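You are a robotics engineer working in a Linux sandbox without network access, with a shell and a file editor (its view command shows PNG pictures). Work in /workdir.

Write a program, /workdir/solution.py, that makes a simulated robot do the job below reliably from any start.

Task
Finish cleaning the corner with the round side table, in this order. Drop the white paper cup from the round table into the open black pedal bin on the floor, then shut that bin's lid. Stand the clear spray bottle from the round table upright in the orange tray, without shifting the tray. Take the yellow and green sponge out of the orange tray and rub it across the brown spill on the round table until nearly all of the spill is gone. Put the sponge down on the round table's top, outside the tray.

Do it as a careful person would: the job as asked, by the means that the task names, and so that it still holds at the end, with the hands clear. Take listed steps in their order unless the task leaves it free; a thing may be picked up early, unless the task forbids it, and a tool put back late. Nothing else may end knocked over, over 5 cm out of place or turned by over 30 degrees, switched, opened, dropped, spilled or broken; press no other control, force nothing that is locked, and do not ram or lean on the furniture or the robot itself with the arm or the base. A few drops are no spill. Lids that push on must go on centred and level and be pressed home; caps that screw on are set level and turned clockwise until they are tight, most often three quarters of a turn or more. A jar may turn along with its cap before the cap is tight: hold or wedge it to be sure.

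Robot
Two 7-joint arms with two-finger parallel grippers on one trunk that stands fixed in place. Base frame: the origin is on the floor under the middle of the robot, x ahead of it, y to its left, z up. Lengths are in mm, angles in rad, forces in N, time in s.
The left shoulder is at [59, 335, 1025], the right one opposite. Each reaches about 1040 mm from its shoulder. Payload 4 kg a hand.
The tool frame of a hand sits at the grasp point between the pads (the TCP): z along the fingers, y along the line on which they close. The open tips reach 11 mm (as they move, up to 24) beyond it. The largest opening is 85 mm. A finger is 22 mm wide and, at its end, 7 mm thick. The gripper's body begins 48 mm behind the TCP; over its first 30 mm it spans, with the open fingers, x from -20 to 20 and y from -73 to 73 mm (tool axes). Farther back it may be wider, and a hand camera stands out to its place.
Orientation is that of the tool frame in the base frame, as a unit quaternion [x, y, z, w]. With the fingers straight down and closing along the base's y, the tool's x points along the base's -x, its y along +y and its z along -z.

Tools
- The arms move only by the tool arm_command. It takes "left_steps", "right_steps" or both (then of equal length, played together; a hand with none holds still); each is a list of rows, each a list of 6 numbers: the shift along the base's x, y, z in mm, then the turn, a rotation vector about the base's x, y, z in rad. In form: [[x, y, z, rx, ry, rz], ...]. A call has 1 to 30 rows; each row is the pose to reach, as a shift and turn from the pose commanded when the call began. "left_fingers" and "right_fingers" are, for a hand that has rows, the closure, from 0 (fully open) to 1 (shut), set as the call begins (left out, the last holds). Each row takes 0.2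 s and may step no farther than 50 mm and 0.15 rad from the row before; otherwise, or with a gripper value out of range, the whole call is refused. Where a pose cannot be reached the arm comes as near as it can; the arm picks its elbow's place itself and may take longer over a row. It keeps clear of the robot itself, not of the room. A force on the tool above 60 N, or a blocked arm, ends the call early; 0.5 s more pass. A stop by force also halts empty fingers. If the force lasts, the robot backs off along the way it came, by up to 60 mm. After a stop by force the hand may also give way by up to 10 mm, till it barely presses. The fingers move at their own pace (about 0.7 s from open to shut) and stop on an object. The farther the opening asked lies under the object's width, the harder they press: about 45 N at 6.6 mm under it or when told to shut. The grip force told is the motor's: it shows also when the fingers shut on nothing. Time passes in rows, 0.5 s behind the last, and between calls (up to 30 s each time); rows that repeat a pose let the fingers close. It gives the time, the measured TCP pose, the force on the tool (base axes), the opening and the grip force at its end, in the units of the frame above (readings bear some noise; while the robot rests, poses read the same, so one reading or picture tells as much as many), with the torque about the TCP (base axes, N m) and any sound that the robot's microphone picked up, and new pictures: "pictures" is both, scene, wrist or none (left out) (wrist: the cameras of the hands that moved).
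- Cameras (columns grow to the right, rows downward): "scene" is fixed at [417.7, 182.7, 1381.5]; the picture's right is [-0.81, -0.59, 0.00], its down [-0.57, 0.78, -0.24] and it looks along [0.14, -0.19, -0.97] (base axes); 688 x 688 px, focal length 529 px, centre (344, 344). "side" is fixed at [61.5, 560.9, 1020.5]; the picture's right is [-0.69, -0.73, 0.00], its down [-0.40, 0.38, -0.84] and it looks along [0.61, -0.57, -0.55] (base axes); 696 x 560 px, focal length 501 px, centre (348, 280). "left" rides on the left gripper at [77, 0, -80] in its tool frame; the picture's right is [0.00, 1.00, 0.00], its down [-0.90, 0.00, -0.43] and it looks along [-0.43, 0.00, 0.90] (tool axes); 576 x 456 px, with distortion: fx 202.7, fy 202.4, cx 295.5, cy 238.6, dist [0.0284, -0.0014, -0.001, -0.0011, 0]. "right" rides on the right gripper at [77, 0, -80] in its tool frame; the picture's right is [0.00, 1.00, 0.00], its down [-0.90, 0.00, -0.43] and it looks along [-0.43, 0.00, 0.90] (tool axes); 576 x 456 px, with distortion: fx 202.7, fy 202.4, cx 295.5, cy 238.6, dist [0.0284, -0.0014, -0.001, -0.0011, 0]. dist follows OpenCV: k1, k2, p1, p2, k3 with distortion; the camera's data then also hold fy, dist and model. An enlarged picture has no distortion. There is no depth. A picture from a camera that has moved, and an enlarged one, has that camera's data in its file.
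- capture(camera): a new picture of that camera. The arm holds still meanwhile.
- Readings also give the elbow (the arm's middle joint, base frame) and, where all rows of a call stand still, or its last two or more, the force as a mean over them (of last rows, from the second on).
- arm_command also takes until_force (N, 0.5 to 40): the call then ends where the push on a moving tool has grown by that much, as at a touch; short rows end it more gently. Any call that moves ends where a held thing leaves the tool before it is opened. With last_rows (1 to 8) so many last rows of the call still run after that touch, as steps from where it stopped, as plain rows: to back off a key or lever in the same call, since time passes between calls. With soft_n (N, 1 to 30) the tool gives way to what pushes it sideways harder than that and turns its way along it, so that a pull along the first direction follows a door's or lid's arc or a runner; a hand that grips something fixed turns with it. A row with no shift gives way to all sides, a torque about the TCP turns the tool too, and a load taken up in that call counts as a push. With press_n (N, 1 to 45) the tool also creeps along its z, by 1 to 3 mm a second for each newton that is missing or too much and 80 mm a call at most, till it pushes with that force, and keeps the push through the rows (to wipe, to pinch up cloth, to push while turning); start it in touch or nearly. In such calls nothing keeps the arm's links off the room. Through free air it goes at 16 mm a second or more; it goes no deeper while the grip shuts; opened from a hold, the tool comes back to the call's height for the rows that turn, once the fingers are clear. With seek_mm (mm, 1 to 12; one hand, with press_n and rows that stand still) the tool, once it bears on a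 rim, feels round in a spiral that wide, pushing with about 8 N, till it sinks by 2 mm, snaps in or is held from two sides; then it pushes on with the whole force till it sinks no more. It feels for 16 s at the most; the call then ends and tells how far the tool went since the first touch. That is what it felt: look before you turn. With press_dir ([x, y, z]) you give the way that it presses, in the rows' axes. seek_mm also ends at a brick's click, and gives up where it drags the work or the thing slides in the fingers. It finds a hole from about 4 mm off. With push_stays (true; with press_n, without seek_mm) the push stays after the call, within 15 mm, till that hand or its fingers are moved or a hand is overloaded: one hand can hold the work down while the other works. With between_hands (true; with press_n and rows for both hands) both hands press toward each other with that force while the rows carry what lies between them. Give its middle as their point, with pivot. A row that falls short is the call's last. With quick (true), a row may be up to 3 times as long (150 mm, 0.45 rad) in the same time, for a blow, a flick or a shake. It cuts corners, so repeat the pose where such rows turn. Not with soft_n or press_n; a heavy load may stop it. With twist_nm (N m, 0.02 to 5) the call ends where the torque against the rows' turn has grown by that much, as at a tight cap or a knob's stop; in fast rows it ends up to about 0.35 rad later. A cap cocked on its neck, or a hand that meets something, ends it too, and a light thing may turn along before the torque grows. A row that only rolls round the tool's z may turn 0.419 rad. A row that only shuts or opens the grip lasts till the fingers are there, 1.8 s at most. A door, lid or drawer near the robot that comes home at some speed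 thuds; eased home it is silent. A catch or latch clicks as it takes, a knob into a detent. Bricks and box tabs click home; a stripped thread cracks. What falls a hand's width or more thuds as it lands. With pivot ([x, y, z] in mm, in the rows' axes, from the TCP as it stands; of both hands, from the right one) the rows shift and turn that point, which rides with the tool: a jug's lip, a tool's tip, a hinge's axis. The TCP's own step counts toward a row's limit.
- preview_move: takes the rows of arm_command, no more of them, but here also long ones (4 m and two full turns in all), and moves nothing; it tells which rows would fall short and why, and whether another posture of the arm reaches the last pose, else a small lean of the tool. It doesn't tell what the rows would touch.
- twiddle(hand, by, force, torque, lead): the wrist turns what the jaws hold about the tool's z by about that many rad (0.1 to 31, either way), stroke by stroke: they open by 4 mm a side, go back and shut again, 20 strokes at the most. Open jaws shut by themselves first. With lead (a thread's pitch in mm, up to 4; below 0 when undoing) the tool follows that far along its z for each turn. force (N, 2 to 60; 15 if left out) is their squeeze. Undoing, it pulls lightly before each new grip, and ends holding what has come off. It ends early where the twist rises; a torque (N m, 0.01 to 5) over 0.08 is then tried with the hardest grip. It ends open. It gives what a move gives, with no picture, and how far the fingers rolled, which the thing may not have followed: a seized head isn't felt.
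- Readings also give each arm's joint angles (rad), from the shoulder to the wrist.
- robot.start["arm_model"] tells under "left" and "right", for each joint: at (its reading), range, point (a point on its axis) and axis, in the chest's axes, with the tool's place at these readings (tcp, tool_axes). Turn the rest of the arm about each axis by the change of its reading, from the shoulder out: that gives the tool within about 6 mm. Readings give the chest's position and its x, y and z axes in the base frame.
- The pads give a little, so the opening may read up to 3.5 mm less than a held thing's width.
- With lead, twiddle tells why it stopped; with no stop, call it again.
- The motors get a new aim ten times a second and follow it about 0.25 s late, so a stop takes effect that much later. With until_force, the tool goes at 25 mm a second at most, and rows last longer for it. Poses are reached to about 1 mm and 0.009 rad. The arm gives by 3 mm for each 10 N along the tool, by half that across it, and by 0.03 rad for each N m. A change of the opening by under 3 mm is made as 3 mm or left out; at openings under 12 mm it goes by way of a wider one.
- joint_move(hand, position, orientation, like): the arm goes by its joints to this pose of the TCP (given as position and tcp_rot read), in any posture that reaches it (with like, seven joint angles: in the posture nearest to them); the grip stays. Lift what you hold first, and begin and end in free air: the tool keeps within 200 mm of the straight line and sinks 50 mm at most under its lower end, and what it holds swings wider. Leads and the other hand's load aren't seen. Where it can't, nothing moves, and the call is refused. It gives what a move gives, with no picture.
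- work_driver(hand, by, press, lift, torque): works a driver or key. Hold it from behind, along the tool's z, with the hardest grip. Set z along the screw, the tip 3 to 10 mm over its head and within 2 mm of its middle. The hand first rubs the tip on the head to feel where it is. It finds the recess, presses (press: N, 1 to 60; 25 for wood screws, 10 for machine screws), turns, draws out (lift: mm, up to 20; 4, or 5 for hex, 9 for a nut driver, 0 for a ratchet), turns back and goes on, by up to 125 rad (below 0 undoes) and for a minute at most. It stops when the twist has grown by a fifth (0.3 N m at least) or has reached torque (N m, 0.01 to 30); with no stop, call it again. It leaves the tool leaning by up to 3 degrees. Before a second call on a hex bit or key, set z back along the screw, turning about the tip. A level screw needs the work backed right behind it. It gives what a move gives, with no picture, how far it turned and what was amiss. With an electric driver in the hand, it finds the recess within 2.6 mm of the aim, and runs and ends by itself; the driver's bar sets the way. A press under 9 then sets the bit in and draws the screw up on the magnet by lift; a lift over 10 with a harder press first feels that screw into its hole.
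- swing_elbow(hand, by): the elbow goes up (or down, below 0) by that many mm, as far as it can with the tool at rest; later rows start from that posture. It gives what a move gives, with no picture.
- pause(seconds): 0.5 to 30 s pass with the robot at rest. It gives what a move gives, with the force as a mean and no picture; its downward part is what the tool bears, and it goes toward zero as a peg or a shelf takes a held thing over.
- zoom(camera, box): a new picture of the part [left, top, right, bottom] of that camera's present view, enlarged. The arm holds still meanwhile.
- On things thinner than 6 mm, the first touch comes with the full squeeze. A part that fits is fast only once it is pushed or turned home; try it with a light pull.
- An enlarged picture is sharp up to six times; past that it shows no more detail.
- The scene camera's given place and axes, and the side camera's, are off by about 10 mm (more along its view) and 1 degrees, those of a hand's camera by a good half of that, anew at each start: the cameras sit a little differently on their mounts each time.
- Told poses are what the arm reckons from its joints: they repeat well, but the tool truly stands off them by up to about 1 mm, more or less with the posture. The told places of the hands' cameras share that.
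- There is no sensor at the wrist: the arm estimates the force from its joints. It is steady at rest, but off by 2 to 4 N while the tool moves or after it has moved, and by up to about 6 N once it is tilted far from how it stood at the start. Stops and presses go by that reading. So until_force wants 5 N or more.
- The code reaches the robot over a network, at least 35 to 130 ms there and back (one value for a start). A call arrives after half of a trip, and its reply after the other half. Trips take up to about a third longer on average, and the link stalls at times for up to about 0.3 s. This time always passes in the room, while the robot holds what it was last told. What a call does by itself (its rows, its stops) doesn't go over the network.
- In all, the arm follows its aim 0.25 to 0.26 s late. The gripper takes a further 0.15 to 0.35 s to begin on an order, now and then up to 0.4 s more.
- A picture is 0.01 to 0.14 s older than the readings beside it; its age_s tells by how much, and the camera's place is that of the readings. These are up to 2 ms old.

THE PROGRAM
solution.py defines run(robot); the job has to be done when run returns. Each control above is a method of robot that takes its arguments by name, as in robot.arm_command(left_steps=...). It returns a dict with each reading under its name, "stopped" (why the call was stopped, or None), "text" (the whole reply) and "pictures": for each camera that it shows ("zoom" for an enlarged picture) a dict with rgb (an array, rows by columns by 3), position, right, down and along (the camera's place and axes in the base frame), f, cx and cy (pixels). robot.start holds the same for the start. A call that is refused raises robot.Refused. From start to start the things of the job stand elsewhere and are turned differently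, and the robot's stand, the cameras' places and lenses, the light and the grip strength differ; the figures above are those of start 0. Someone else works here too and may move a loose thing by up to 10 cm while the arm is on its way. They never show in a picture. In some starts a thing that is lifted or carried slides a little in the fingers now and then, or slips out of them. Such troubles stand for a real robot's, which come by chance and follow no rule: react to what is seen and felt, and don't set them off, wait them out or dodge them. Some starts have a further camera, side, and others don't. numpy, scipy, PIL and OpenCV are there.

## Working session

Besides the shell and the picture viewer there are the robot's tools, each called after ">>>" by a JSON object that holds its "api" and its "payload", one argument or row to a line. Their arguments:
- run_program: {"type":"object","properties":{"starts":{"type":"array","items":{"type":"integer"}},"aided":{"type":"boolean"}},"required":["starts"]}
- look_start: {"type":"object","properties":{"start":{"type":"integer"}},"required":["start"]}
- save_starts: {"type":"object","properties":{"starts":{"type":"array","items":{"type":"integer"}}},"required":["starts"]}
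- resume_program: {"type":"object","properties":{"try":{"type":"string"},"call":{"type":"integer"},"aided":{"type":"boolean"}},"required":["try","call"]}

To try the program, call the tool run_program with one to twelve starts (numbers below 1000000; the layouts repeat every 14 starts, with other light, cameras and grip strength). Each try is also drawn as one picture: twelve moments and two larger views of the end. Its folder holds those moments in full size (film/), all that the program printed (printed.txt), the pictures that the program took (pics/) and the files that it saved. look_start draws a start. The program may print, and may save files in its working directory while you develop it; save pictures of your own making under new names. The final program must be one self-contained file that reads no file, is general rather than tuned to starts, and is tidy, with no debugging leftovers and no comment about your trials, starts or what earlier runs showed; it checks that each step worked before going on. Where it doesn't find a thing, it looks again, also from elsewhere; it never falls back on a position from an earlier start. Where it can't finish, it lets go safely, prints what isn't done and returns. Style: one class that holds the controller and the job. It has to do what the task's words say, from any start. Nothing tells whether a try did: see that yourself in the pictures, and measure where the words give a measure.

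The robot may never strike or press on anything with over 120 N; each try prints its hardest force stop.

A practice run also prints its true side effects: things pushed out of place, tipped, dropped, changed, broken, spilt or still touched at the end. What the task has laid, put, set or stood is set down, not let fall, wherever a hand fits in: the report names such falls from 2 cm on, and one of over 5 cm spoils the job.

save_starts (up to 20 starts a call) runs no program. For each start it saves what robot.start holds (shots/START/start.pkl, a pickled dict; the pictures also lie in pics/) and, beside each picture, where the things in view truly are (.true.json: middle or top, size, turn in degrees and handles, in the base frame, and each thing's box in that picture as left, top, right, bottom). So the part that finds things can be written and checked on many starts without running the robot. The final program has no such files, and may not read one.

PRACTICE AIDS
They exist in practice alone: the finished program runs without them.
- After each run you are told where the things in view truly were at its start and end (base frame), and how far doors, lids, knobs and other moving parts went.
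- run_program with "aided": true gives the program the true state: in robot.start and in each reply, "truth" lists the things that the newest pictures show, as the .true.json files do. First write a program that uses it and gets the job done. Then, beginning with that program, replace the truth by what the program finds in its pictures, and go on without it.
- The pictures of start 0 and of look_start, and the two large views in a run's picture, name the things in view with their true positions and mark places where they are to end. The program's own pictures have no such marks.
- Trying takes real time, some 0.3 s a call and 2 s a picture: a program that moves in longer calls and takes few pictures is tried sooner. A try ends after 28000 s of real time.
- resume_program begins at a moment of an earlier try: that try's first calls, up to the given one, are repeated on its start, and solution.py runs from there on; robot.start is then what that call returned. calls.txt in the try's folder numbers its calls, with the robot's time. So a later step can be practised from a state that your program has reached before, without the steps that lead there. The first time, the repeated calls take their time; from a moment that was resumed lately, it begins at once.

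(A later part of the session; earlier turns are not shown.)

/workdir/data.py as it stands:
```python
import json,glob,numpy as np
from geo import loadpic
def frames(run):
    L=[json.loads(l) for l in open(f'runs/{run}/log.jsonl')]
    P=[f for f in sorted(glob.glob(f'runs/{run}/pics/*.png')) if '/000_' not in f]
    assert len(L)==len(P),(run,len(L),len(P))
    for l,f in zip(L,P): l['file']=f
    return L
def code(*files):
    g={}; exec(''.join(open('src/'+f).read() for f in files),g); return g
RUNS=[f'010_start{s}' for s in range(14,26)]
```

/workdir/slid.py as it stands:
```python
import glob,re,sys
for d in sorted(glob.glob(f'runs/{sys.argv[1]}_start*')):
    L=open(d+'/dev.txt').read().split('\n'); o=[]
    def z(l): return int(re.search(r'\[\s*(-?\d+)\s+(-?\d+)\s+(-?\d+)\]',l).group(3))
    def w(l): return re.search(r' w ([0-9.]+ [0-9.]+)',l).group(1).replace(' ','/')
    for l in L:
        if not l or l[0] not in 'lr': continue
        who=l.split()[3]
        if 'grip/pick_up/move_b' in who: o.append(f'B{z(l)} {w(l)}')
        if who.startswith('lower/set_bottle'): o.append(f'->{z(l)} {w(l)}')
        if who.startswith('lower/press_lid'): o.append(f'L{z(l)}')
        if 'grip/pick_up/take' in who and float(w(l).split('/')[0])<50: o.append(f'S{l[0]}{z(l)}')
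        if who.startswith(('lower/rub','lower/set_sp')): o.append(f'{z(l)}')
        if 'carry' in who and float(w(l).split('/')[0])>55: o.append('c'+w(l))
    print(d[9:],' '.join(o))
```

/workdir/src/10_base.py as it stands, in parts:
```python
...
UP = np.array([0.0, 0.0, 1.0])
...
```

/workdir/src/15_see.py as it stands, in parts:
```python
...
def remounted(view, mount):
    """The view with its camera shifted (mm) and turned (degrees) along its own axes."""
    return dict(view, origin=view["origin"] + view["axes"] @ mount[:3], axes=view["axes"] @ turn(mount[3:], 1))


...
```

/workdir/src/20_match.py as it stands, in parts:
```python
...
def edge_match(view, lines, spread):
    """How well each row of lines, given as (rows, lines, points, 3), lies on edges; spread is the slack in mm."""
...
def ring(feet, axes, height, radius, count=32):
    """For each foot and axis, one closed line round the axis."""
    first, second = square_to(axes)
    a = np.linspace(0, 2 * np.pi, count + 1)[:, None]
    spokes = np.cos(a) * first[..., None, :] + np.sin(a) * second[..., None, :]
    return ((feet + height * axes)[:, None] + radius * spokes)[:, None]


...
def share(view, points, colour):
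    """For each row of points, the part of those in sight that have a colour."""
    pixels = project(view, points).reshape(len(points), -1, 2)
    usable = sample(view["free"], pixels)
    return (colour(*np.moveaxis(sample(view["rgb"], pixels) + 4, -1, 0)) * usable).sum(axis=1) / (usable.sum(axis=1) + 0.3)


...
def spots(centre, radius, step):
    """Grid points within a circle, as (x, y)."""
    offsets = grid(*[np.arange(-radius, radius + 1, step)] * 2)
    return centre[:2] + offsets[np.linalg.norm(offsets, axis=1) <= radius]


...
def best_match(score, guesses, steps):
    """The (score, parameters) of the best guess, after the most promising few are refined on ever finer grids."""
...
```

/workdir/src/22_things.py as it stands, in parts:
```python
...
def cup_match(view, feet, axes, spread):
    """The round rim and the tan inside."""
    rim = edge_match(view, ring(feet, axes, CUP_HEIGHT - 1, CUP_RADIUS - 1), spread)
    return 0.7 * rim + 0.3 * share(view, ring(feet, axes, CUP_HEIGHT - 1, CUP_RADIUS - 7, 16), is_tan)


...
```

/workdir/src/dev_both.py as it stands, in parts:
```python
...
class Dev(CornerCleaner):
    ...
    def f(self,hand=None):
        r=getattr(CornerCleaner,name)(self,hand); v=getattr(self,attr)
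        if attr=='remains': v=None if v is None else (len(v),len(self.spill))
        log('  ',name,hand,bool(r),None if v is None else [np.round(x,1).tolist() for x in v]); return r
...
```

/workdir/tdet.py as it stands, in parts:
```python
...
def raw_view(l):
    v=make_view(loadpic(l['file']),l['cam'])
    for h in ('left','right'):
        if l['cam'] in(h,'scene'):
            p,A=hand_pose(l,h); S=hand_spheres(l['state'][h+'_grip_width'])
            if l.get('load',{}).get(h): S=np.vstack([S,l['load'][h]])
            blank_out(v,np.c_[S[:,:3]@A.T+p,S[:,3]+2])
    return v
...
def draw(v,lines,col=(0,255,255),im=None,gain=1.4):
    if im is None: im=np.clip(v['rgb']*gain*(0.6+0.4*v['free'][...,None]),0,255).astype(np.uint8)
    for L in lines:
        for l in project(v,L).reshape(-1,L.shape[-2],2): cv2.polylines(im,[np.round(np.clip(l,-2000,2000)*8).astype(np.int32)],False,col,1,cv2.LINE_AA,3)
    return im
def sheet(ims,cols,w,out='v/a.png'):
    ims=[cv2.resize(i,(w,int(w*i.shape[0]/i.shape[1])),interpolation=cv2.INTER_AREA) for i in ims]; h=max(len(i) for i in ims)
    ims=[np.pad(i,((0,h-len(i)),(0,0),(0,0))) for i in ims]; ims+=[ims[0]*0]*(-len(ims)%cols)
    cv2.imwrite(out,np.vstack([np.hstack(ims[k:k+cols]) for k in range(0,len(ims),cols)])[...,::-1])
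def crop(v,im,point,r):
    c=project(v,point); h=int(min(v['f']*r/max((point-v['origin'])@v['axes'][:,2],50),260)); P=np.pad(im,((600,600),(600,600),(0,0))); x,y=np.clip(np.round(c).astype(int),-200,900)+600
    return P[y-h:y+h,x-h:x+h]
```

>>> {"api": "run_program", "payload": {
  "starts": [123,124,125,126,127,129,130,131,132,142,156,170]
}}

```text
start 123: the program ran to its end; ended at 260 s after 153 calls; force stops 0; side effects: none; picture: runs/021_start123/film.png
truly, at the start (base frame, mm): used paper cup middle [547.0, -155.0, 556.0], turned 61.0 degrees; inner pail middle [501.0, 190.0, 173.0], turned -42.0 degrees; floor bin lid middle [617.0, 320.0, 427.0], turned to 98.0 degrees (shut 0.0, open 98.0); spray bottle middle [637.0, -367.0, 593.0], turned -45.0 degrees; orange tray top [764.0, -71.0, 524.0], turned -57.0 degrees; sponge middle [732.0, -21.0, 540.0]; round side table top [639.0, -256.0, 521.0], turned -45.0 degrees; clear spray bottle trigger middle [618.0, -349.0, 672.0], turned to -0.0 degrees (shut 0.0, open 20.0); spray head middle [631.0, -361.0, 618.0], turned -45.0 degrees; plastic tray middle [764.0, -71.0, 543.0], turned -57.0 degrees; round side table middle [777.0, -203.0, 261.0], turned -45.0 degrees
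truly, at the end (base frame, mm): used paper cup middle [522.0, 185.0, 88.0], turned 80.0 degrees; inner pail middle [500.0, 190.0, 173.0], turned -42.0 degrees; floor bin lid middle [514.0, 204.0, 331.0], turned to -0.0 degrees (shut 0.0, open 98.0); spray bottle middle [840.0, -106.0, 596.0], turned -20.0 degrees; orange tray top [764.0, -71.0, 524.0], turned -57.0 degrees; sponge middle [634.0, -246.0, 537.0]; round side table top [639.0, -256.0, 521.0], turned -45.0 degrees
truly, parts that move: floor bin lid turns from 0 (shut) to 98 (open) degrees: 98 at the start, -0 to 98 on the way, -0 at the end; clear spray bottle trigger turns from 0 (shut) to 20 (open) degrees: -0 at the start, -0 to -0 on the way, -0 at the end; floor bin pail handle turns from 0 (shut) to 180 (open) degrees: -0 at the start, -0 to -0 on the way, -0 at the end; floor bin pedal turns from 0 (shut) to 10 (open) degrees: -0 at the start, -0 to -0 on the way, -0 at the end
The corner is clean.

start 124: the program ran to its end; ended at 151 s after 104 calls; force stops 0; side effects: none; picture: runs/021_start124/film.png
truly, at the start (base frame, mm): used paper cup middle [586.0, -189.0, 556.0], turned 71.0 degrees; inner pail middle [536.0, 154.0, 173.0], turned -42.0 degrees; floor bin lid middle [653.0, 284.0, 427.0], turned to 98.0 degrees (shut 0.0, open 98.0); spray bottle middle [672.0, -403.0, 593.0], turned -45.0 degrees; orange tray top [800.0, -106.0, 524.0], turned -57.0 degrees; sponge middle [767.0, -56.0, 540.0]; round side table top [675.0, -291.0, 521.0], turned -45.0 degrees; clear spray bottle trigger middle [653.0, -384.0, 672.0], turned to -0.0 degrees (shut 0.0, open 20.0); spray head middle [666.0, -397.0, 618.0], turned -45.0 degrees; plastic tray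 middle [800.0, -106.0, 543.0], turned -57.0 degrees
truly, at the end (base frame, mm): used paper cup middle [586.0, -189.0, 556.0], turned 71.0 degrees; inner pail middle [536.0, 154.0, 173.0], turned -42.0 degrees; floor bin lid middle [653.0, 284.0, 427.0], turned to 98.0 degrees (shut 0.0, open 98.0); spray bottle middle [672.0, -403.0, 593.0], turned -45.0 degrees; orange tray top [800.0, -106.0, 524.0], turned -57.0 degrees; sponge middle [767.0, -56.0, 540.0]; round side table top [675.0, -291.0, 521.0], turned -45.0 degrees; clear spray bottle trigger middle [653.0, -384.0, 672.0], turned to -0.0 degrees (shut 0.0, open 20.0); spray head middle [666.0, -397.0, 618.0], turned -45.0 degrees
truly, parts that move: floor bin lid turns from 0 (shut) to 98 (open) degrees: 98 at the start, 98 to 98 on the way, 98 at the end; clear spray bottle trigger turns from 0 (shut) to 20 (open) degrees: -0 at the start, -0 to -0 on the way, -0 at the end
Not done: dropping the cup into the bin; shutting the bin's lid; standing the bottle in the tray; wiping up the spill; putting the sponge down on the table

start 125: the program ran to its end; ended at 257 s after 157 calls; force stops 0; side effects: none; picture: runs/021_start125/film.png
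truly, at the start (base frame, mm): used paper cup middle [618.0, -61.0, 556.0], turned -130.0 degrees; inner pail middle [571.0, 260.0, 173.0], turned -42.0 degrees; floor bin lid middle [688.0, 390.0, 427.0], turned to 98.0 degrees (shut 0.0, open 98.0); spray bottle middle [707.0, -297.0, 593.0], turned -45.0 degrees; orange tray top [835.0, 0.0, 524.0], turned -57.0 degrees; sponge middle [802.0, 50.0, 540.0]; round side table top [710.0, -185.0, 521.0], turned -45.0 degrees; clear spray bottle trigger middle [689.0, -278.0, 672.0], turned to -0.0 degrees (shut 0.0, open 20.0); spray head middle [701.0, -291.0, 618.0], turned -45.0 degrees; plastic tray middle [835.0, 0.0, 543.0], turned -57.0 degrees; round side table middle [848.0, -132.0, 261.0], turned -45.0 degrees
truly, at the end (base frame, mm): used paper cup middle [593.0, 243.0, 88.0], turned -94.0 degrees; inner pail middle [571.0, 260.0, 173.0], turned -42.0 degrees; floor bin lid middle [585.0, 275.0, 331.0], turned to -0.0 degrees (shut 0.0, open 98.0); spray bottle middle [914.0, -38.0, 596.0], turned -16.0 degrees; orange tray top [835.0, 0.0, 524.0], turned -57.0 degrees; sponge middle [707.0, -175.0, 537.0]; round side table top [710.0, -185.0, 521.0], turned -45.0 degrees
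truly, parts that move: floor bin lid turns from 0 (shut) to 98 (open) degrees: 98 at the start, -0 to 98 on the way, -0 at the end; clear spray bottle trigger turns from 0 (shut) to 20 (open) degrees: -0 at the start, -0 to -0 on the way, -0 at the end; floor bin pail handle turns from 0 (shut) to 180 (open) degrees: -0 at the start, -0 to -0 on the way, -0 at the end; floor bin pedal turns from 0 (shut) to 10 (open) degrees: -0 at the start, -0 to -0 on the way, -0 at the end
The corner is clean.

start 126: the program ran to its end; ended at 245 s after 148 calls; force stops 0; side effects: none; picture: runs/021_start126/film.png
truly, at the start (base frame, mm): used paper cup middle [580.0, -124.0, 556.0], turned -56.0 degrees; inner pail middle [536.0, 225.0, 173.0], turned -42.0 degrees; floor bin lid middle [653.0, 355.0, 427.0], turned to 98.0 degrees (shut 0.0, open 98.0); spray bottle middle [672.0, -332.0, 593.0], turned -45.0 degrees; orange tray top [800.0, -36.0, 524.0], turned -57.0 degrees; sponge middle [767.0, 14.0, 540.0]; round side table top [675.0, -220.0, 521.0], turned -45.0 degrees; clear spray bottle trigger middle [653.0, -313.0, 672.0], turned to -0.0 degrees (shut 0.0, open 20.0); spray head middle [666.0, -326.0, 618.0], turned -45.0 degrees; plastic tray middle [800.0, -36.0, 543.0], turned -57.0 degrees; round side table middle [813.0, -167.0, 261.0], turned -45.0 degrees
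truly, at the end (base frame, mm): used paper cup middle [577.0, 223.0, 88.0], turned -16.0 degrees; inner pail middle [536.0, 225.0, 173.0], turned -42.0 degrees; floor bin lid middle [549.0, 240.0, 331.0], turned to -0.0 degrees (shut 0.0, open 98.0); spray bottle middle [796.0, -124.0, 596.0], turned -29.0 degrees; orange tray top [800.0, -36.0, 524.0], turned -57.0 degrees; sponge middle [671.0, -212.0, 537.0]; round side table top [675.0, -220.0, 521.0], turned -45.0 degrees
truly, parts that move: floor bin lid turns from 0 (shut) to 98 (open) degrees: 98 at the start, -0 to 98 on the way, -0 at the end; clear spray bottle trigger turns from 0 (shut) to 20 (open) degrees: -0 at the start, -0 to -0 on the way, -0 at the end; floor bin pail handle turns from 0 (shut) to 180 (open) degrees: -0 at the start, -0 to -0 on the way, -0 at the end; floor bin pedal turns from 0 (shut) to 10 (open) degrees: -0 at the start, -0 to -0 on the way, -0 at the end
The corner is clean.

start 127: the program ran to its end; ended at 247 s after 148 calls; force stops 0; side effects: none; picture: runs/021_start127/film.png
truly, at the start (base frame, mm): used paper cup middle [586.0, -142.0, 556.0], turned -16.0 degrees; inner pail middle [536.0, 225.0, 173.0], turned -42.0 degrees; floor bin lid middle [653.0, 355.0, 427.0], turned to 98.0 degrees (shut 0.0, open 98.0); spray bottle middle [672.0, -332.0, 593.0], turned -45.0 degrees; orange tray top [800.0, -36.0, 524.0], turned -57.0 degrees; sponge middle [767.0, 14.0, 540.0]; round side table top [675.0, -221.0, 521.0], turned -45.0 degrees; clear spray bottle trigger middle [653.0, -314.0, 672.0], turned to -0.0 degrees (shut 0.0, open 20.0); spray head middle [666.0, -326.0, 618.0], turned -45.0 degrees; plastic tray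 middle [800.0, -36.0, 543.0], turned -57.0 degrees; round side table middle [812.0, -168.0, 261.0], turned -45.0 degrees
truly, at the end (base frame, mm): used paper cup middle [563.0, 212.0, 88.0], turned 12.0 degrees; inner pail middle [536.0, 225.0, 173.0], turned -42.0 degrees; floor bin lid middle [549.0, 239.0, 331.0], turned to -0.0 degrees (shut 0.0, open 98.0); spray bottle middle [878.0, -72.0, 596.0], turned -28.0 degrees; orange tray top [800.0, -36.0, 524.0], turned -57.0 degrees; sponge middle [673.0, -215.0, 537.0]; round side table top [675.0, -221.0, 521.0], turned -45.0 degrees
truly, parts that move: floor bin lid turns from 0 (shut) to 98 (open) degrees: 98 at the start, -0 to 98 on the way, -0 at the end; clear spray bottle trigger turns from 0 (shut) to 20 (open) degrees: -0 at the start, -0 to -0 on the way, -0 at the end; floor bin pail handle turns from 0 (shut) to 180 (open) degrees: -0 at the start, -0 to -0 on the way, -0 at the end; floor bin pedal turns from 0 (shut) to 10 (open) degrees: -0 at the start, -0 to -0 on the way, -0 at the end
The corner is clean.

start 129: the program ran to its end; ended at 242 s after 147 calls; force stops 0; side effects: none; picture: runs/021_start129/film.png
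truly, at the start (base frame, mm): used paper cup middle [625.0, -78.0, 556.0], turned -8.0 degrees; inner pail middle [571.0, 260.0, 173.0], turned -42.0 degrees; floor bin lid middle [688.0, 390.0, 427.0], turned to 98.0 degrees (shut 0.0, open 98.0); spray bottle middle [707.0, -297.0, 593.0], turned -45.0 degrees; orange tray top [835.0, 0.0, 524.0], turned -57.0 degrees; sponge middle [802.0, 50.0, 540.0]; round side table top [710.0, -185.0, 521.0], turned -45.0 degrees; clear spray bottle trigger middle [689.0, -278.0, 672.0], turned to -0.0 degrees (shut 0.0, open 20.0); spray head middle [701.0, -291.0, 618.0], turned -45.0 degrees
truly, at the end (base frame, mm): used paper cup middle [604.0, 247.0, 88.0], turned 17.0 degrees; inner pail middle [571.0, 260.0, 173.0], turned -42.0 degrees; floor bin lid middle [584.0, 275.0, 331.0], turned to -0.0 degrees (shut 0.0, open 98.0); spray bottle middle [912.0, -32.0, 596.0], turned -21.0 degrees; orange tray top [835.0, 0.0, 524.0], turned -57.0 degrees; sponge middle [707.0, -177.0, 537.0]; round side table top [710.0, -185.0, 521.0], turned -45.0 degrees
truly, parts that move: floor bin lid turns from 0 (shut) to 98 (open) degrees: 98 at the start, -0 to 98 on the way, -0 at the end; clear spray bottle trigger turns from 0 (shut) to 20 (open) degrees: -0 at the start, -0 to -0 on the way, -0 at the end; floor bin pail handle turns from 0 (shut) to 180 (open) degrees: -0 at the start, -0 to -0 on the way, -0 at the end; floor bin pedal turns from 0 (shut) to 10 (open) degrees: -0 at the start, -0 to -0 on the way, -0 at the end
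The corner is clean.

start 130: the program ran to its end; ended at 252 s after 153 calls; force stops 0; side effects: none; picture: runs/021_start130/film.png
truly, at the start (base frame, mm): used paper cup middle [653.0, -96.0, 556.0], turned -41.0 degrees; inner pail middle [607.0, 225.0, 173.0], turned -42.0 degrees; floor bin lid middle [723.0, 355.0, 427.0], turned to 98.0 degrees (shut 0.0, open 98.0); spray bottle middle [743.0, -332.0, 593.0], turned -45.0 degrees; orange tray top [870.0, -36.0, 524.0], turned -57.0 degrees; sponge middle [838.0, 15.0, 540.0]; round side table top [745.0, -220.0, 521.0], turned -45.0 degrees; clear spray bottle trigger middle [724.0, -313.0, 672.0], turned to -0.0 degrees (shut 0.0, open 20.0); spray head middle [737.0, -326.0, 618.0], turned -45.0 degrees
truly, at the end (base frame, mm): used paper cup middle [644.0, 218.0, 88.0], turned 14.0 degrees; inner pail middle [607.0, 225.0, 173.0], turned -42.0 degrees; floor bin lid middle [620.0, 240.0, 331.0], turned to -0.0 degrees (shut 0.0, open 98.0); spray bottle middle [870.0, -123.0, 596.0], turned -31.0 degrees; orange tray top [871.0, -36.0, 524.0], turned -57.0 degrees; sponge middle [744.0, -214.0, 537.0]; round side table top [745.0, -220.0, 521.0], turned -45.0 degrees
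truly, parts that move: floor bin lid turns from 0 (shut) to 98 (open) degrees: 98 at the start, -0 to 98 on the way, -0 at the end; clear spray bottle trigger turns from 0 (shut) to 20 (open) degrees: -0 at the start, -0 to -0 on the way, -0 at the end; floor bin pail handle turns from 0 (shut) to 180 (open) degrees: -0 at the start, -0 to -0 on the way, -0 at the end; floor bin pedal turns from 0 (shut) to 10 (open) degrees: -0 at the start, -0 to -0 on the way, -0 at the end
The corner is clean.

start 131: the program ran to its end; ended at 273 s after 153 calls; force stops 0; side effects: none; picture: runs/021_start131/film.png
truly, at the start (base frame, mm): used paper cup middle [547.0, -155.0, 556.0], turned -146.0 degrees; inner pail middle [501.0, 190.0, 173.0], turned -42.0 degrees; floor bin lid middle [617.0, 320.0, 427.0], turned to 98.0 degrees (shut 0.0, open 98.0); spray bottle middle [637.0, -367.0, 593.0], turned -45.0 degrees; orange tray top [764.0, -71.0, 524.0], turned -57.0 degrees; sponge middle [732.0, -21.0, 540.0]; round side table top [639.0, -256.0, 521.0], turned -45.0 degrees; clear spray bottle trigger middle [618.0, -349.0, 672.0], turned to -0.0 degrees (shut 0.0, open 20.0); spray head middle [631.0, -361.0, 618.0], turned -45.0 degrees; plastic tray middle [764.0, -71.0, 543.0], turned -57.0 degrees
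truly, at the end (base frame, mm): used paper cup middle [529.0, 185.0, 88.0], turned -104.0 degrees; inner pail middle [501.0, 190.0, 173.0], turned -42.0 degrees; floor bin lid middle [514.0, 204.0, 331.0], turned to -0.0 degrees (shut 0.0, open 98.0); spray bottle middle [762.0, -157.0, 596.0], turned -21.0 degrees; orange tray top [764.0, -71.0, 524.0], turned -57.0 degrees; sponge middle [638.0, -245.0, 537.0]; round side table top [639.0, -256.0, 521.0], turned -45.0 degrees
truly, parts that move: floor bin lid turns from 0 (shut) to 98 (open) degrees: 98 at the start, -0 to 98 on the way, -0 at the end; clear spray bottle trigger turns from 0 (shut) to 20 (open) degrees: -0 at the start, -0 to -0 on the way, -0 at the end; floor bin pail handle turns from 0 (shut) to 180 (open) degrees: -0 at the start, -0 to -0 on the way, -0 at the end; floor bin pedal turns from 0 (shut) to 10 (open) degrees: -0 at the start, -0 to -0 on the way, -0 at the end
The corner is clean.

start 132: the program ran to its end; ended at 299 s after 301 calls; force stops 0; side effects: none; picture: runs/021_start132/film.png
truly, at the start (base frame, mm): used paper cup middle [559.0, -95.0, 556.0], turned 17.0 degrees; inner pail middle [501.0, 260.0, 173.0], turned -42.0 degrees; floor bin lid middle [617.0, 390.0, 427.0], turned to 98.0 degrees (shut 0.0, open 98.0); spray bottle middle [637.0, -297.0, 593.0], turned -45.0 degrees; orange tray top [764.0, 0.0, 524.0], turned -57.0 degrees; sponge middle [732.0, 50.0, 540.0]; round side table top [639.0, -185.0, 521.0], turned -45.0 degrees; clear spray bottle trigger middle [618.0, -278.0, 672.0], turned to -0.0 degrees (shut 0.0, open 20.0); spray head middle [630.0, -291.0, 618.0], turned -45.0 degrees; plastic tray middle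 [764.0, 0.0, 543.0], turned -57.0 degrees; round side table middle [777.0, -132.0, 261.0], turned -45.0 degrees
truly, at the end (base frame, mm): used paper cup middle [547.0, 246.0, 88.0], turned 46.0 degrees; inner pail middle [501.0, 260.0, 173.0], turned -42.0 degrees; floor bin lid middle [514.0, 275.0, 331.0], turned to -0.0 degrees (shut 0.0, open 98.0); spray bottle middle [764.0, -86.0, 596.0], turned -15.0 degrees; orange tray top [764.0, 0.0, 524.0], turned -57.0 degrees; sponge middle [638.0, -175.0, 537.0]; round side table top [639.0, -185.0, 521.0], turned -45.0 degrees
truly, parts that move: floor bin lid turns from 0 (shut) to 98 (open) degrees: 98 at the start, -0 to 98 on the way, -0 at the end; clear spray bottle trigger turns from 0 (shut) to 20 (open) degrees: -0 at the start, -0 to -0 on the way, -0 at the end; floor bin pail handle turns from 0 (shut) to 180 (open) degrees: -0 at the start, -0 to -0 on the way, -0 at the end; floor bin pedal turns from 0 (shut) to 10 (open) degrees: -0 at the start, -0 to -0 on the way, -0 at the end
The corner is clean.

start 142: the program ran to its end; ended at 246 s after 214 calls; force stops 0; side effects: none; picture: runs/021_start142/film.png
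truly, at the start (base frame, mm): used paper cup middle [772.0, -243.0, 556.0], turned -127.0 degrees; inner pail middle [571.0, 260.0, 173.0], turned -42.0 degrees; floor bin lid middle [688.0, 390.0, 427.0], turned to 98.0 degrees (shut 0.0, open 98.0); spray bottle middle [707.0, -297.0, 593.0], turned -45.0 degrees; orange tray top [835.0, 0.0, 524.0], turned -57.0 degrees; sponge middle [802.0, 50.0, 540.0]; round side table top [710.0, -185.0, 521.0], turned -45.0 degrees; clear spray bottle trigger middle [689.0, -278.0, 672.0], turned to -0.0 degrees (shut 0.0, open 20.0); spray head middle [701.0, -291.0, 618.0], turned -45.0 degrees; round side table middle [848.0, -132.0, 261.0], turned -45.0 degrees; plastic tray middle [835.0, 0.0, 543.0], turned -57.0 degrees
truly, at the end (base frame, mm): used paper cup middle [772.0, -214.0, 556.0], turned -124.0 degrees; inner pail middle [571.0, 260.0, 173.0], turned -42.0 degrees; floor bin lid middle [688.0, 390.0, 427.0], turned to 98.0 degrees (shut 0.0, open 98.0); spray bottle middle [707.0, -297.0, 593.0], turned -45.0 degrees; orange tray top [835.0, 0.0, 524.0], turned -57.0 degrees; sponge middle [802.0, 50.0, 540.0]; round side table top [710.0, -185.0, 521.0], turned -45.0 degrees; clear spray bottle trigger middle [689.0, -278.0, 672.0], turned to -0.0 degrees (shut 0.0, open 20.0); spray head middle [701.0, -291.0, 618.0], turned -45.0 degrees
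truly, parts that move: floor bin lid turns from 0 (shut) to 98 (open) degrees: 98 at the start, 98 to 98 on the way, 98 at the end; clear spray bottle trigger turns from 0 (shut) to 20 (open) degrees: -0 at the start, -0 to -0 on the way, -0 at the end
Not done: dropping the cup into the bin; shutting the bin's lid; standing the bottle in the tray; wiping up the spill; putting the sponge down on the table

start 156: the program ran to its end; ended at 251 s after 149 calls; force stops 0; side effects: none; picture: runs/021_start156/film.png
truly, at the start (base frame, mm): used paper cup middle [772.0, -243.0, 556.0], turned -127.0 degrees; inner pail middle [571.0, 260.0, 173.0], turned -42.0 degrees; floor bin lid middle [688.0, 390.0, 427.0], turned to 98.0 degrees (shut 0.0, open 98.0); spray bottle middle [707.0, -297.0, 593.0], turned -45.0 degrees; orange tray top [835.0, -1.0, 524.0], turned -57.0 degrees; sponge middle [802.0, 50.0, 540.0]; round side table top [710.0, -185.0, 521.0], turned -45.0 degrees; clear spray bottle trigger middle [688.0, -278.0, 672.0], turned to -0.0 degrees (shut 0.0, open 20.0); spray head middle [701.0, -291.0, 618.0], turned -45.0 degrees
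truly, at the end (base frame, mm): used paper cup middle [541.0, 305.0, 88.0], turned -35.0 degrees; inner pail middle [571.0, 260.0, 173.0], turned -42.0 degrees; floor bin lid middle [585.0, 275.0, 331.0], turned to -0.0 degrees (shut 0.0, open 98.0); spray bottle middle [912.0, -33.0, 596.0], turned -25.0 degrees; orange tray top [835.0, -1.0, 524.0], turned -57.0 degrees; sponge middle [709.0, -175.0, 537.0]; round side table top [710.0, -185.0, 521.0], turned -45.0 degrees
truly, parts that move: floor bin lid turns from 0 (shut) to 98 (open) degrees: 98 at the start, -0 to 98 on the way, -0 at the end; clear spray bottle trigger turns from 0 (shut) to 20 (open) degrees: -0 at the start, -0 to -0 on the way, -0 at the end; floor bin pail handle turns from 0 (shut) to 180 (open) degrees: -0 at the start, -0 to -0 on the way, -0 at the end; floor bin pedal turns from 0 (shut) to 10 (open) degrees: -0 at the start, -0 to -0 on the way, -0 at the end
The corner is clean.

start 170: the program ran to its end; ended at 248 s after 151 calls; force stops 0; side effects: none; picture: runs/021_start170/film.png
truly, at the start (base frame, mm): used paper cup middle [772.0, -243.0, 556.0], turned -127.0 degrees; inner pail middle [571.0, 260.0, 173.0], turned -42.0 degrees; floor bin lid middle [688.0, 390.0, 427.0], turned to 98.0 degrees (shut 0.0, open 98.0); spray bottle middle [707.0, -297.0, 593.0], turned -45.0 degrees; orange tray top [835.0, 0.0, 524.0], turned -57.0 degrees; sponge middle [802.0, 50.0, 540.0]; round side table top [710.0, -185.0, 521.0], turned -45.0 degrees; clear spray bottle trigger middle [689.0, -278.0, 672.0], turned to -0.0 degrees (shut 0.0, open 20.0); spray head middle [701.0, -291.0, 618.0], turned -45.0 degrees
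truly, at the end (base frame, mm): used paper cup middle [545.0, 289.0, 88.0], turned -12.0 degrees; inner pail middle [571.0, 260.0, 173.0], turned -42.0 degrees; floor bin lid middle [585.0, 275.0, 331.0], turned to -0.0 degrees (shut 0.0, open 98.0); spray bottle middle [833.0, -86.0, 596.0], turned -21.0 degrees; orange tray top [835.0, 0.0, 524.0], turned -57.0 degrees; sponge middle [709.0, -176.0, 537.0]; round side table top [710.0, -185.0, 521.0], turned -45.0 degrees
truly, parts that move: floor bin lid turns from 0 (shut) to 98 (open) degrees: 98 at the start, -0 to 98 on the way, -0 at the end; clear spray bottle trigger turns from 0 (shut) to 20 (open) degrees: -0 at the start, -0 to -0 on the way, -0 at the end; floor bin pail handle turns from 0 (shut) to 180 (open) degrees: -0 at the start, -0 to -0 on the way, -0 at the end; floor bin pedal turns from 0 (shut) to 10 (open) degrees: -0 at the start, -0 to -0 on the way, -0 at the end
The corner is clean.
```

```bash
cd /workdir; for s in 124 142; do echo "== $s"; sed -E 's/\[[^]]*\] F/F/' runs/021_start$s/dev.txt | sed -n 9,42p | cut -c1-190; done
```

```text
== 124
r 42.2 9 travel/travel/rest [ 369 -401  841] F [0.3, -0.3, 0.1] w 85.2 0.1 
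STEP survey True
   find_cup None True [[584.5, -186.1, 521.0], [0.0, 0.0, 1.0]]
r 50.3 1 grip/close_in/bin_the_cup [ 370 -400  840] F [-1.0, -1.5, 0.0] w 36.5 0.1 
r 53.5 8 travel/travel/close_in [ 550 -231  714] F [0.0, -1.4, 1.3] w 36.5 0.1 
   find_cup right True [[588.9, -185.2, 521.0], [0.0, 0.0, 1.0]]
r 56.8 5 close_in/bin_the_cup [ 572 -224  656] F [0.1, -2.6, 1.9] w 36.5 0.0 
   find_cup right True [[589.7, -184.2, 521.0], [0.0, 0.0, 1.0]]
r 59.2 3 close_in/bin_the_cup [ 585 -217  624] F [-0.8, -1.8, 1.0] w 36.5 0.1 
   find_cup right True [[588.5, -183.9, 521.0], [0.0, 0.0, 1.0]]
r 62.2 3 close_in/bin_the_cup [ 595 -213  591] F [-0.8, -1.4, 0.8] w 36.5 0.0 
   find_cup right False [[588.5, -183.9, 521.0], [0.0, 0.0, 1.0]]
r 64.2 5 back_off/close_in/bin_the_cup [ 566 -224  675] F [-0.6, -0.9, 1.3] w 36.5 0.1 
r 65.7 1 grip/let_go/withdraw [ 566 -224  675] F [-0.6, -0.9, 0.7] w 85.2 0.1 
r 67.4 5 back_off/let_go/withdraw [ 538 -234  760] F [0.8, -0.9, -0.2] w 85.2 0.1 
r 69.9 8 travel/travel/rest [ 369 -400  840] F [0.4, -0.5, -0.3] w 85.2 0.0 
STEP bin_the_cup False
   find_cup None True [[584.9, -186.1, 521.0], [0.0, 0.0, 1.0]]
r 71.7 1 grip/close_in/bin_the_cup [ 370 -400  840] F [0.2, -0.4, -0.2] w 36.5 0.1 
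r 74.1 8 travel/travel/close_in [ 550 -231  713] F [0.0, -1.7, 1.0] w 36.5 0.0 
   find_cup right True [[588.1, -184.5, 521.0], [0.0, 0.0, 1.0]]
r 77.5 5 close_in/bin_the_cup [ 572 -222  657] F [-0.7, -1.8, 0.8] w 36.5 0.1 
   find_cup right True [[588.8, -183.9, 521.0], [0.0, 0.0, 1.0]]
r 79.8 3 close_in/bin_the_cup [ 584 -217  624] F [-0.4, -1.0, 1.4] w 36.5 0.1 
   find_cup right True [[588.4, -184.2, 521.0], [0.0, 0.0, 1.0]]
r 82.2 3 close_in/bin_the_cup [ 595 -214  591] F [0.1, -0.6, 0.4] w 36.5 0.0 
   find_cup right False [[588.4, -184.2, 521.0], [0.0, 0.0, 1.0]]
r 84.2 5 back_off/close_in/bin_the_cup [ 566 -224  676] F [-0.1, -0.7, -0.4] w 36.5 0.1 
r 85.6 1 grip/let_go/withdraw [ 566 -224  676] F [-0.7, -0.5, -0.3] w 85.2 0.0 
r 87.1 5 back_off/let_go/withdraw [ 538 -234  762] F [1.4, -2.0, -0.2] w 85.2 0.0 
r 89.5 8 travel/travel/rest [ 369 -400  840] F [-1.2, -1.2, 0.5] w 85.2 0.0 
STEP bin_the_cup False
   find_cup None True [[584.9, -186.0, 521.0], [0.0, 0.0, 1.0]]
r 91.8 1 grip/close_in/bin_the_cup [ 370 -400  840] F [-1.7, -1.0, -0.8] w 36.5 0.0 
== 142
r 40.6 12 travel/travel/rest [ 369 -400  840] F [-0.1, -0.1, 1.2] w 85.2 0.0 
STEP survey True
   find_cup None True [[772.8, -242.6, 521.0], [0.0, 0.0, 1.0]]
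r 47.3 1 grip/close_in/bin_the_cup [ 370 -400  840] F [0.5, -0.8, 2.0] w 36.4 0.1 
r 50.9 13 travel/travel/close_in [ 716 -156  688] F [-2.3, -1.9, -1.6] w 36.4 0.1 
   find_cup right True [[772.7, -245.5, 521.0], [0.0, 0.0, 1.0]]
r 54.3 5 close_in/bin_the_cup [ 749 -187  645] F [-0.6, -2.0, 0.8] w 36.4 0.0 
   find_cup right True [[773.3, -245.6, 521.0], [0.0, 0.0, 1.0]]
r 56.6 3 close_in/bin_the_cup [ 769 -203  621] F [-1.8, -1.8, -0.3] w 36.4 0.1 
   find_cup right True [[772.1, -245.9, 521.0], [0.0, 0.0, 1.0]]
r 58.9 3 close_in/bin_the_cup [ 786 -219  597] F [-2.2, -1.0, -0.6] w 36.4 0.1 
   find_cup right True [[772.7, -245.8, 521.0], [0.0, 0.0, 1.0]]
r 61.1 1 grip/pick_up/bin_the_cup [ 786 -219  597] F [-2.4, -0.7, -0.6] w 8.8 34.8 
r 62.0 2 pick_up/bin_the_cup [ 786 -218  608] F [-1.9, -2.1, -0.7] w 8.8 34.7 
r 64.6 30 travel/travel/carry [ 775 -176  650] F [-2.4, -3.2, -0.4] w 0.0 0.1 ['stopped in row 5 (right hand): the held thing left the tool; the commanded pose is now the measured one']
TRAVEL FAILED right [546. 278. 416.] stopped in row 5 (right hand): the held thing left the tool; the commanded pose is now the measured one
r 67.8 1 grip/let_go/withdraw [ 775 -176  650] F [-1.5, -3.4, -0.1] w 85.2 0.0 
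r 69.3 5 back_off/let_go/withdraw [ 726 -136  714] F [-1.5, -2.7, -0.4] w 85.2 0.1 
r 72.9 14 travel/travel/rest [ 370 -399  840] F [0.1, 0.0, 0.8] w 85.2 0.1 
   find_cup None True [[772.4, -212.6, 521.0], [0.0, 0.0, 1.0]]
STEP bin_the_cup False
   find_cup None True [[773.3, -212.6, 521.0], [0.0, 0.0, 1.0]]
r 75.3 1 grip/close_in/bin_the_cup [ 370 -399  840] F [0.1, 0.1, 0.6] w 35.6 0.1 
r 78.7 13 travel/travel/close_in [ 707 -159  700] F [-1.4, -2.0, 3.1] w 35.6 0.1 
   find_cup right True [[771.5, -215.9, 521.0], [0.0, 0.0, 1.0]]
r 81.6 8 travel/travel/close_in [ 707 -174  706] F [-1.0, -1.2, -1.0] w 35.6 0.0 
   find_cup right True [[774.2, -215.3, 521.0], [0.0, 0.0, 1.0]]
r 84.3 8 travel/travel/close_in [ 709 -160  700] F [-1.5, -1.0, 0.6] w 35.6 0.0 
   find_cup right True [[771.3, -216.2, 521.0], [0.0, 0.0, 1.0]]
r 87.1 8 travel/travel/close_in [ 708 -175  706] F [-0.4, -0.8, 0.8] w 35.6 0.1 
   find_cup right True [[774.2, -215.2, 521.0], [0.0, 0.0, 1.0]]
r 89.8 8 travel/travel/close_in [ 707 -160  700] F [-1.6, -1.0, 1.1] w 35.6 0.1 
   find_cup right True [[771.9, -215.8, 521.0], [0.0, 0.0, 1.0]]
r 92.6 8 travel/travel/close_in [ 709 -175  706] F [-0.4, -1.2, -0.1] w 35.6 0.0 
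```

```bash
cd /workdir; python3 an.py 021 | cut -c1-300; python3 slid.py 021
```

```text
start123 miss:find_cup/None; spill[1926,1926]; spill[0,1926]
start124 miss:find_cup/right; FAIL:bin_the_cup; miss:find_cup/right; FAIL:bin_the_cup; miss:find_cup/right; FAIL:bin_the_cup; miss:find_cup/right; FAIL:bin_the_cup; miss:find_cup/right; FAIL:bin_the_cup
  no sheet list index out of range
start125 MOVED:cup 44; MOVED:cup 43; miss:find_cup/None; spill[2349,2349]; spill[9,2349]
start126 miss:find_cup/None; spill[1946,1946]; spill[0,1946]
start127 miss:find_cup/None; spill[1962,1962]; spill[9,1962]
start129 miss:find_cup/None; spill[1961,1961]; spill[0,1961]
start130 miss:find_cup/None; spill[1858,1858]; spill[0,1858]
start131 miss:find_cup/None; spill[1948,1948]; spill[0,1948]
start132 miss:find_cup/None; miss:cup_in_bin/None; travel:left; travel:left; miss:cup_in_bin/right; travel:right; miss:cup_in_bin/None; FAIL:bin_the_cup; miss:find_cup/None; miss:find_cup/left; miss:find_cup/left; miss:find_cup/right; miss:find_cup/right; miss:find_cup/None; miss:cup_in_bin/None; tr
start142 slip@64.6(w0.0 0.1); FAIL:bin_the_cup; FAIL:bin_the_cup; FAIL:bin_the_cup; FAIL:bin_the_cup; FAIL:bin_the_cup
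  no sheet list index out of range
start156 miss:find_cup/None; spill[1903,1903]; spill[0,1903]
start170 miss:find_cup/None; miss:find_tray/right; spill[1905,1905]; spill[0,1905]
start123 L372 B606 41.5/25.1 ->618 41.5/25.6 Sl564 563 Sr565 562 560 561 559 559
start124 
start125 L371 B605 41.6/21.2 ->608 41.6/21.3 Sl564 564 Sr564 561 561 560 560
start126 L370 B606 40.8/10.6 ->612 40.8/10.3 Sl564 560 Sr564 558 558 558 557
start127 L371 B606 40.8/14.9 ->609 40.8/15.5 Sl564 561 Sr563 557 557 557 557
start129 L371 B605 42.3/40.9 ->608 42.0/40.1 Sl564 562 Sr564 561 559 560 560
start130 L370 B604 41.1/24.5 ->608 41.1/24.3 Sl564 563 Sr564 562 562 561 562 561
start131 L371 B605 41.6/26.0 ->608 41.6/25.5 Sl565 563 Sr563 558 559 560 559 559
start132 L371 B605 41.4/24.0 ->608 41.4/24.1 Sl564 563 Sr564 559 560 559 560
start142 
start156 L371 B605 40.8/10.8 ->608 40.8/10.8 Sl563 562 Sr564 558 558 556 556
start170 L371 B605 41.6/20.0 ->609 41.2/19.2 Sl564 562 Sr564 558 559 559 558
```

```bash
cd /workdir; cat tdet.py data.py | head -90; sed -E 's/\[[^]]*\] F/F/' runs/021_start132/dev.txt | sed -n 20,75p | cut -c1-130
```

```text
"""offline harness: calibrated views of recorded frames"""
from data import *
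import cv2,pickle,os,time
G=code('10_base.py','15_see.py','20_match.py','22_things.py'); globals().update(G)
cams=['scene','left','right']
SIG={'scene':np.r_[10,10,15,1,1,1.],'left':np.r_[6,6,8,.6,.6,.6],'right':np.r_[6,6,8,.6,.6,.6]}
def hand_pose(l,h): return np.array(l['state'][h+'_position']),Rotation.from_quat(l['state'][h+'_tcp_rot']).as_matrix()
def raw_view(l):
    v=make_view(loadpic(l['file']),l['cam'])
    for h in ('left','right'):
        if l['cam'] in(h,'scene'):
            p,A=hand_pose(l,h); S=hand_spheres(l['state'][h+'_grip_width'])
            if l.get('load',{}).get(h): S=np.vstack([S,l['load'][h]])
            blank_out(v,np.c_[S[:,:3]@A.T+p,S[:,3]+2])
    return v
def truths(T):
    return np.array(T['spot']['top'])+[138,53,0],(np.array(T['orange tray']['top'])-3*UP,T['orange tray']['yaw'])
def mounts(run):
    f=f'/tmp/mounts_{run}.pkl'
    if os.path.exists(f): return pickle.load(open(f,'rb'))
    F=frames(run); table,tray=truths(F[0]['T']); V=[raw_view(l) for l in F[1:6]]; O=[(tray_outline(v),inlay_outline(v,table)) for v in V]
    def res(x):
        out=[]
        for v,(a,b) in zip(V,O):
            w=remounted(v,x[6*cams.index(v['camera']):][:6]); t=table+np.r_[x[18:20],0]
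            out+=[block_misfit(w,a[::3],tray[0]+np.r_[x[20:22],0],tray[1]+x[22],TRAY_HALF,TRAY_SLICES),np.linalg.norm(on_level(w,b[::2],t[2])-t,axis=1)-INLAY_RADIUS]
        e=np.concatenate(out); e=np.sign(e)*np.sqrt(2*np.log1p((e/1.5)**2/2))*1.5*0.5
        return np.r_[e,np.concatenate([x[6*k:6*k+6]/SIG[c] for k,c in enumerate(cams)]),x[18:]/300]
    x=least_squares(res,np.zeros(23)).x; m={c:x[6*k:6*k+6] for k,c in enumerate(cams)}; pickle.dump(m,open(f,'wb')); return m
def view_of(run,l): return remounted(raw_view(l),mounts(run)[l['cam']])
def draw(v,lines,col=(0,255,255),im=None,gain=1.4):
    if im is None: im=np.clip(v['rgb']*gain*(0.6+0.4*v['free'][...,None]),0,255).astype(np.uint8)
    for L in lines:
        for l in project(v,L).reshape(-1,L.shape[-2],2): cv2.polylines(im,[np.round(np.clip(l,-2000,2000)*8).astype(np.int32)],False,col,1,cv2.LINE_AA,3)
    return im
def sheet(ims,cols,w,out='v/a.png'):
    ims=[cv2.resize(i,(w,int(w*i.shape[0]/i.shape[1])),interpolation=cv2.INTER_AREA) for i in ims]; h=max(len(i) for i in ims)
    ims=[np.pad(i,((0,h-len(i)),(0,0),(0,0))) for i in ims]; ims+=[ims[0]*0]*(-len(ims)%cols)
    cv2.imwrite(out,np.vstack([np.hstack(ims[k:k+cols]) for k in range(0,len(ims),cols)])[...,::-1])
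def crop(v,im,point,r):
    c=project(v,point); h=int(min(v['f']*r/max((point-v['origin'])@v['axes'][:,2],50),260)); P=np.pad(im,((600,600),(600,600),(0,0))); x,y=np.clip(np.round(c).astype(int),-200,900)+600
    return P[y-h:y+h,x-h:x+h]
import json,glob,numpy as np
from geo import loadpic
def frames(run):
    L=[json.loads(l) for l in open(f'runs/{run}/log.jsonl')]
    P=[f for f in sorted(glob.glob(f'runs/{run}/pics/*.png')) if '/000_' not in f]
    assert len(L)==len(P),(run,len(L),len(P))
    for l,f in zip(L,P): l['file']=f
    return L
def code(*files):
    g={}; exec(''.join(open('src/'+f).read() for f in files),g); return g
RUNS=[f'010_start{s}' for s in range(14,26)]
   find_cup right True [[559.5, -92.2, 521.0], [0.0, 0.0, 1.0]]
r 66.5 1 grip/pick_up/bin_the_cup [ 573 -122  595] F [2.6, -0.8, 5.1] w 7.2 33.0 
r 67.5 2 pick_up/bin_the_cup [ 570 -121  603] F [1.3, 0.5, -1.7] w 7.2 33.1 
r 74.0 28 travel/travel/carry [524 237 410] F [1.4, -1.0, -0.1] w 7.2 32.5 
   find_bin right True [[499.7, 260.6, 312.0], 48.0, 97.4]
r 76.3 1 grip/let_go/bin_the_cup [524 236 410] F [0.8, -0.5, -0.2] w 85.1 0.0 ['heard: thud']
r 78.0 5 back_off/let_go/bin_the_cup [501 204 491] F [1.8, 0.9, -1.0] w 85.1 0.1 
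r 83.1 21 travel/travel/rest [ 371 -399  841] F [1.2, -0.4, 0.3] w 85.1 0.1 
   find_cup None False None
   cup_in_bin None False [[499.7, 260.6, 312.0], 48.0, 97.4]
TRAVEL FAILED left [253. 431. 622.] None
TRAVEL FAILED left [210. 181. 622.] None
r 91.8 13 travel/travel/seek [440 -33 621] F [0.3, -0.4, 0.6] w 85.1 0.0 
   cup_in_bin right False [[499.7, 260.6, 312.0], 48.0, 97.4]
TRAVEL FAILED right [236. 117. 622.] None
r 98.0 13 travel/travel/rest [ 370 -401  841] F [0.9, 1.4, -0.3] w 85.1 0.2 
   cup_in_bin None False [[499.7, 260.6, 312.0], 48.0, 97.4]
STEP bin_the_cup False
   find_cup None False None
l 101.6 11 travel/travel/seek [619 123 831] F [-1.2, -0.1, 0.4] w 85.1 0.0 
   find_cup left False None
l 105.2 8 travel/travel/seek [482 -90 830] F [-1.8, 0.0, 2.9] w 85.1 0.0 
   find_cup left False None
l 109.4 15 travel/travel/rest [369 400 840] F [-0.2, -0.8, 1.5] w 85.1 0.0 
r 114.9 8 travel/travel/seek [ 552 -328  831] F [0.3, 1.0, -2.8] w 85.1 0.0 
   find_cup right False None
r 119.0 8 travel/travel/seek [482 -84 831] F [2.0, 0.8, -1.4] w 85.1 0.1 
   find_cup right False None
r 122.3 10 travel/travel/rest [ 370 -400  840] F [1.5, 1.2, 0.9] w 85.1 0.1 
   find_cup None False None
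   cup_in_bin None False [[499.7, 260.6, 312.0], 48.0, 97.4]
TRAVEL FAILED left [253. 431. 622.] None
TRAVEL FAILED left [210. 181. 622.] None
r 135.2 13 travel/travel/seek [439 -33 622] F [-0.1, 0.4, 0.6] w 85.1 0.2 
   cup_in_bin right True [[499.7, 260.6, 312.0], 48.0, 97.4]
r 138.7 13 travel/travel/rest [ 370 -400  840] F [-0.3, -0.1, -1.8] w 85.1 0.0 
STEP bin_the_cup True
   find_bin None True [[507.1, 261.2, 312.0], 48.0, 98.2]
l 140.2 1 grip/ease_lid_down/shut_the_lid [370 400 840] F [-1.2, -1.0, 2.0] w 60.4 0.0 
l 143.1 10 travel/travel/ease_lid_down [617 383 641] F [-0.9, 0.7, 2.2] w 60.4 0.1 
   find_bin left True [[499.7, 263.0, 312.0], 47.0, 98.2]
l 147.2 8 ease_lid_down/shut_the_lid [628 402 563] F [0.5, 0.1, 2.8] w 60.4 0.0 
l 155.3 22 ease_lid_down/shut_the_lid [425 184 378] F [-0.9, -0.4, 2.3] w 60.4 0.6 
l 157.9 10 ease_lid_down/shut_the_lid [392 145 396] F [0.1, 0.8, 2.4] w 60.4 0.0 ['heard: thud']
l 159.5 1 grip/press_lid_home/shut_the_lid [391 145 396] F [0.1, 0.9, 2.5] w 0.0 34.5 
l 162.5 11 travel/travel/press_lid_home [458 218 406] F [-1.7, 0.9, 0.9] w 0.0 34.5 
l 164.9 7 lower/press_lid_home/shut_the_lid [458 219 371] F [-0.3, 0.1, 3.6] w 0.0 32.6 ['stopped in row 6 (left hand): the force 
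l 166.0 2 press_lid_home/shut_the_lid [459 218 406] F [-1.9, -0.3, 1.0] w 0.0 34.8 
l 170.4 14 travel/travel/rest [371 400 840] F [-1.2, -1.0, 2.0] w 0.0 35.2 
l 175.2 1 grip/shut_the_lid [370 400 840] F [-1.5, -0.9, 0.7] w 84.7 0.0 
   find_bin None True [[499.7, 263.0, 312.0], 47.0, 0.0]
STEP shut_the_lid True
   find_bottle None True [[633.9, -293.1, 521.0], [0.0, 0.0, 1.0]]
r 180.1 16 travel/travel/close_in [ 499 -294  650] F [2.0, -0.5, -2.2] w 85.1 0.1 
   find_bottle right True [[638.4, -295.8, 521.0], [0.0, 0.0, 1.0]]
r 183.8 5 close_in/move_bottle/stand_the_bottle [ 565 -282  629] F [1.8, 0.6, -2.6] w 85.1 0.0 
```

```bash
cd /workdir; cat > td2.py <<'E'
"""views of recorded Dev frames, with the mounts and state that the run had"""
from tdet import *
def vw(l): return remounted(raw_view(l),np.array(l['mounts'][l['cam']]))
E
cat > t23.py <<'E'
from td2 import *
import glob
ims=[]
for d in sorted(glob.glob('runs/021_*')):
    run=d[5:]; F=[l for l in frames(run) if 'find_cup' in l['who'] and l['cam']=='right' and l['state']['right_grip_width']<40][:4]
    cup=[l for l in open(d+'/dev.txt') if 'find_cup right True' in l][1]; foot=np.array(eval(cup[cup.index('[['):])[0]); out=[]
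    for l in F:
        v=vw(l); val,pl=best_match(lambda g,s:cup_match(v,np.c_[g,np.full(len(g),521.)],UP,s),spots(foot,20,6),(6,6)); f=np.r_[pl,521.][None]
        out.append(f'{val:.2f}(e{edge_match(v,ring(f,UP,69,31.5),0.3)[0]:.2f} t{share(v,ring(f,UP,69,25.5,16),is_tan)[0]:.2f} d{np.linalg.norm(pl-foot[:2]):.0f})')
    print(run,*out)
    if run[-3:] in('124','142','126','132'): ims.append(crop(v,draw(v,[ring(f,UP,69,31.5),ring(f,UP,69,25.5,16)]),f[0]+69*UP,70))
for l in frames('021_start132'):
    if 'cup_in_bin' in l['who']: v=vw(l); ims.append(crop(v,draw(v,[ring(np.array([[499.7,260.6,312]]),UP,0,96)],gain=2),np.array([499.7,260.6,312]),200))
sheet(ims,4,300)
E
python3 t23.py
```

```text
021_start123 0.97(e0.97 t0.98 d0) 0.94(e0.93 t0.98 d0) 0.91(e0.88 t0.98 d1) 0.84(e0.84 t0.84 d0)
021_start124 0.95(e0.94 t0.98 d1) 0.86(e0.81 t0.98 d0) 0.75(e0.74 t0.77 d1) 0.66(e0.64 t0.71 d1)
021_start125 0.53(e0.33 t0.98 d33) 0.95(e0.94 t0.98 d0) 0.49(e0.28 t0.98 d23) 0.47(e0.25 t0.98 d33)
021_start126 0.97(e0.97 t0.98 d0) 0.94(e0.92 t0.98 d0) 0.93(e0.90 t0.98 d1) 0.84(e0.84 t0.85 d1)
021_start127 0.97(e0.97 t0.98 d1) 0.94(e0.93 t0.98 d0) 0.90(e0.87 t0.98 d1) 0.84(e0.85 t0.80 d1)
021_start129 0.96(e0.95 t0.98 d1) 0.92(e0.90 t0.98 d1) 0.87(e0.83 t0.98 d1) 0.83(e0.77 t0.96 d2)
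021_start130 0.97(e0.97 t0.98 d0) 0.94(e0.92 t0.98 d1) 0.92(e0.90 t0.98 d1) 0.89(e0.86 t0.97 d1)
021_start131 0.97(e0.96 t0.98 d0) 0.91(e0.92 t0.91 d1) 0.83(e0.83 t0.84 d1) 0.84(e0.85 t0.80 d1)
021_start132 0.97(e0.97 t0.98 d1) 0.94(e0.93 t0.98 d1) 0.90(e0.86 t0.98 d0) 0.89(e0.86 t0.97 d0)
021_start142 0.98(e0.98 t0.98 d1) 0.94(e0.92 t0.97 d2) 0.94(e0.92 t0.98 d1) 0.89(e0.85 t0.98 d1)
021_start156 0.98(e0.98 t0.98 d1) 0.94(e0.92 t0.98 d0) 0.94(e0.93 t0.98 d2) 0.87(e0.83 t0.96 d0)
021_start170 0.98(e0.98 t0.98 d0) 0.95(e0.94 t0.98 d0) 0.93(e0.91 t0.98 d1) 0.83(e0.81 t0.88 d0)
```

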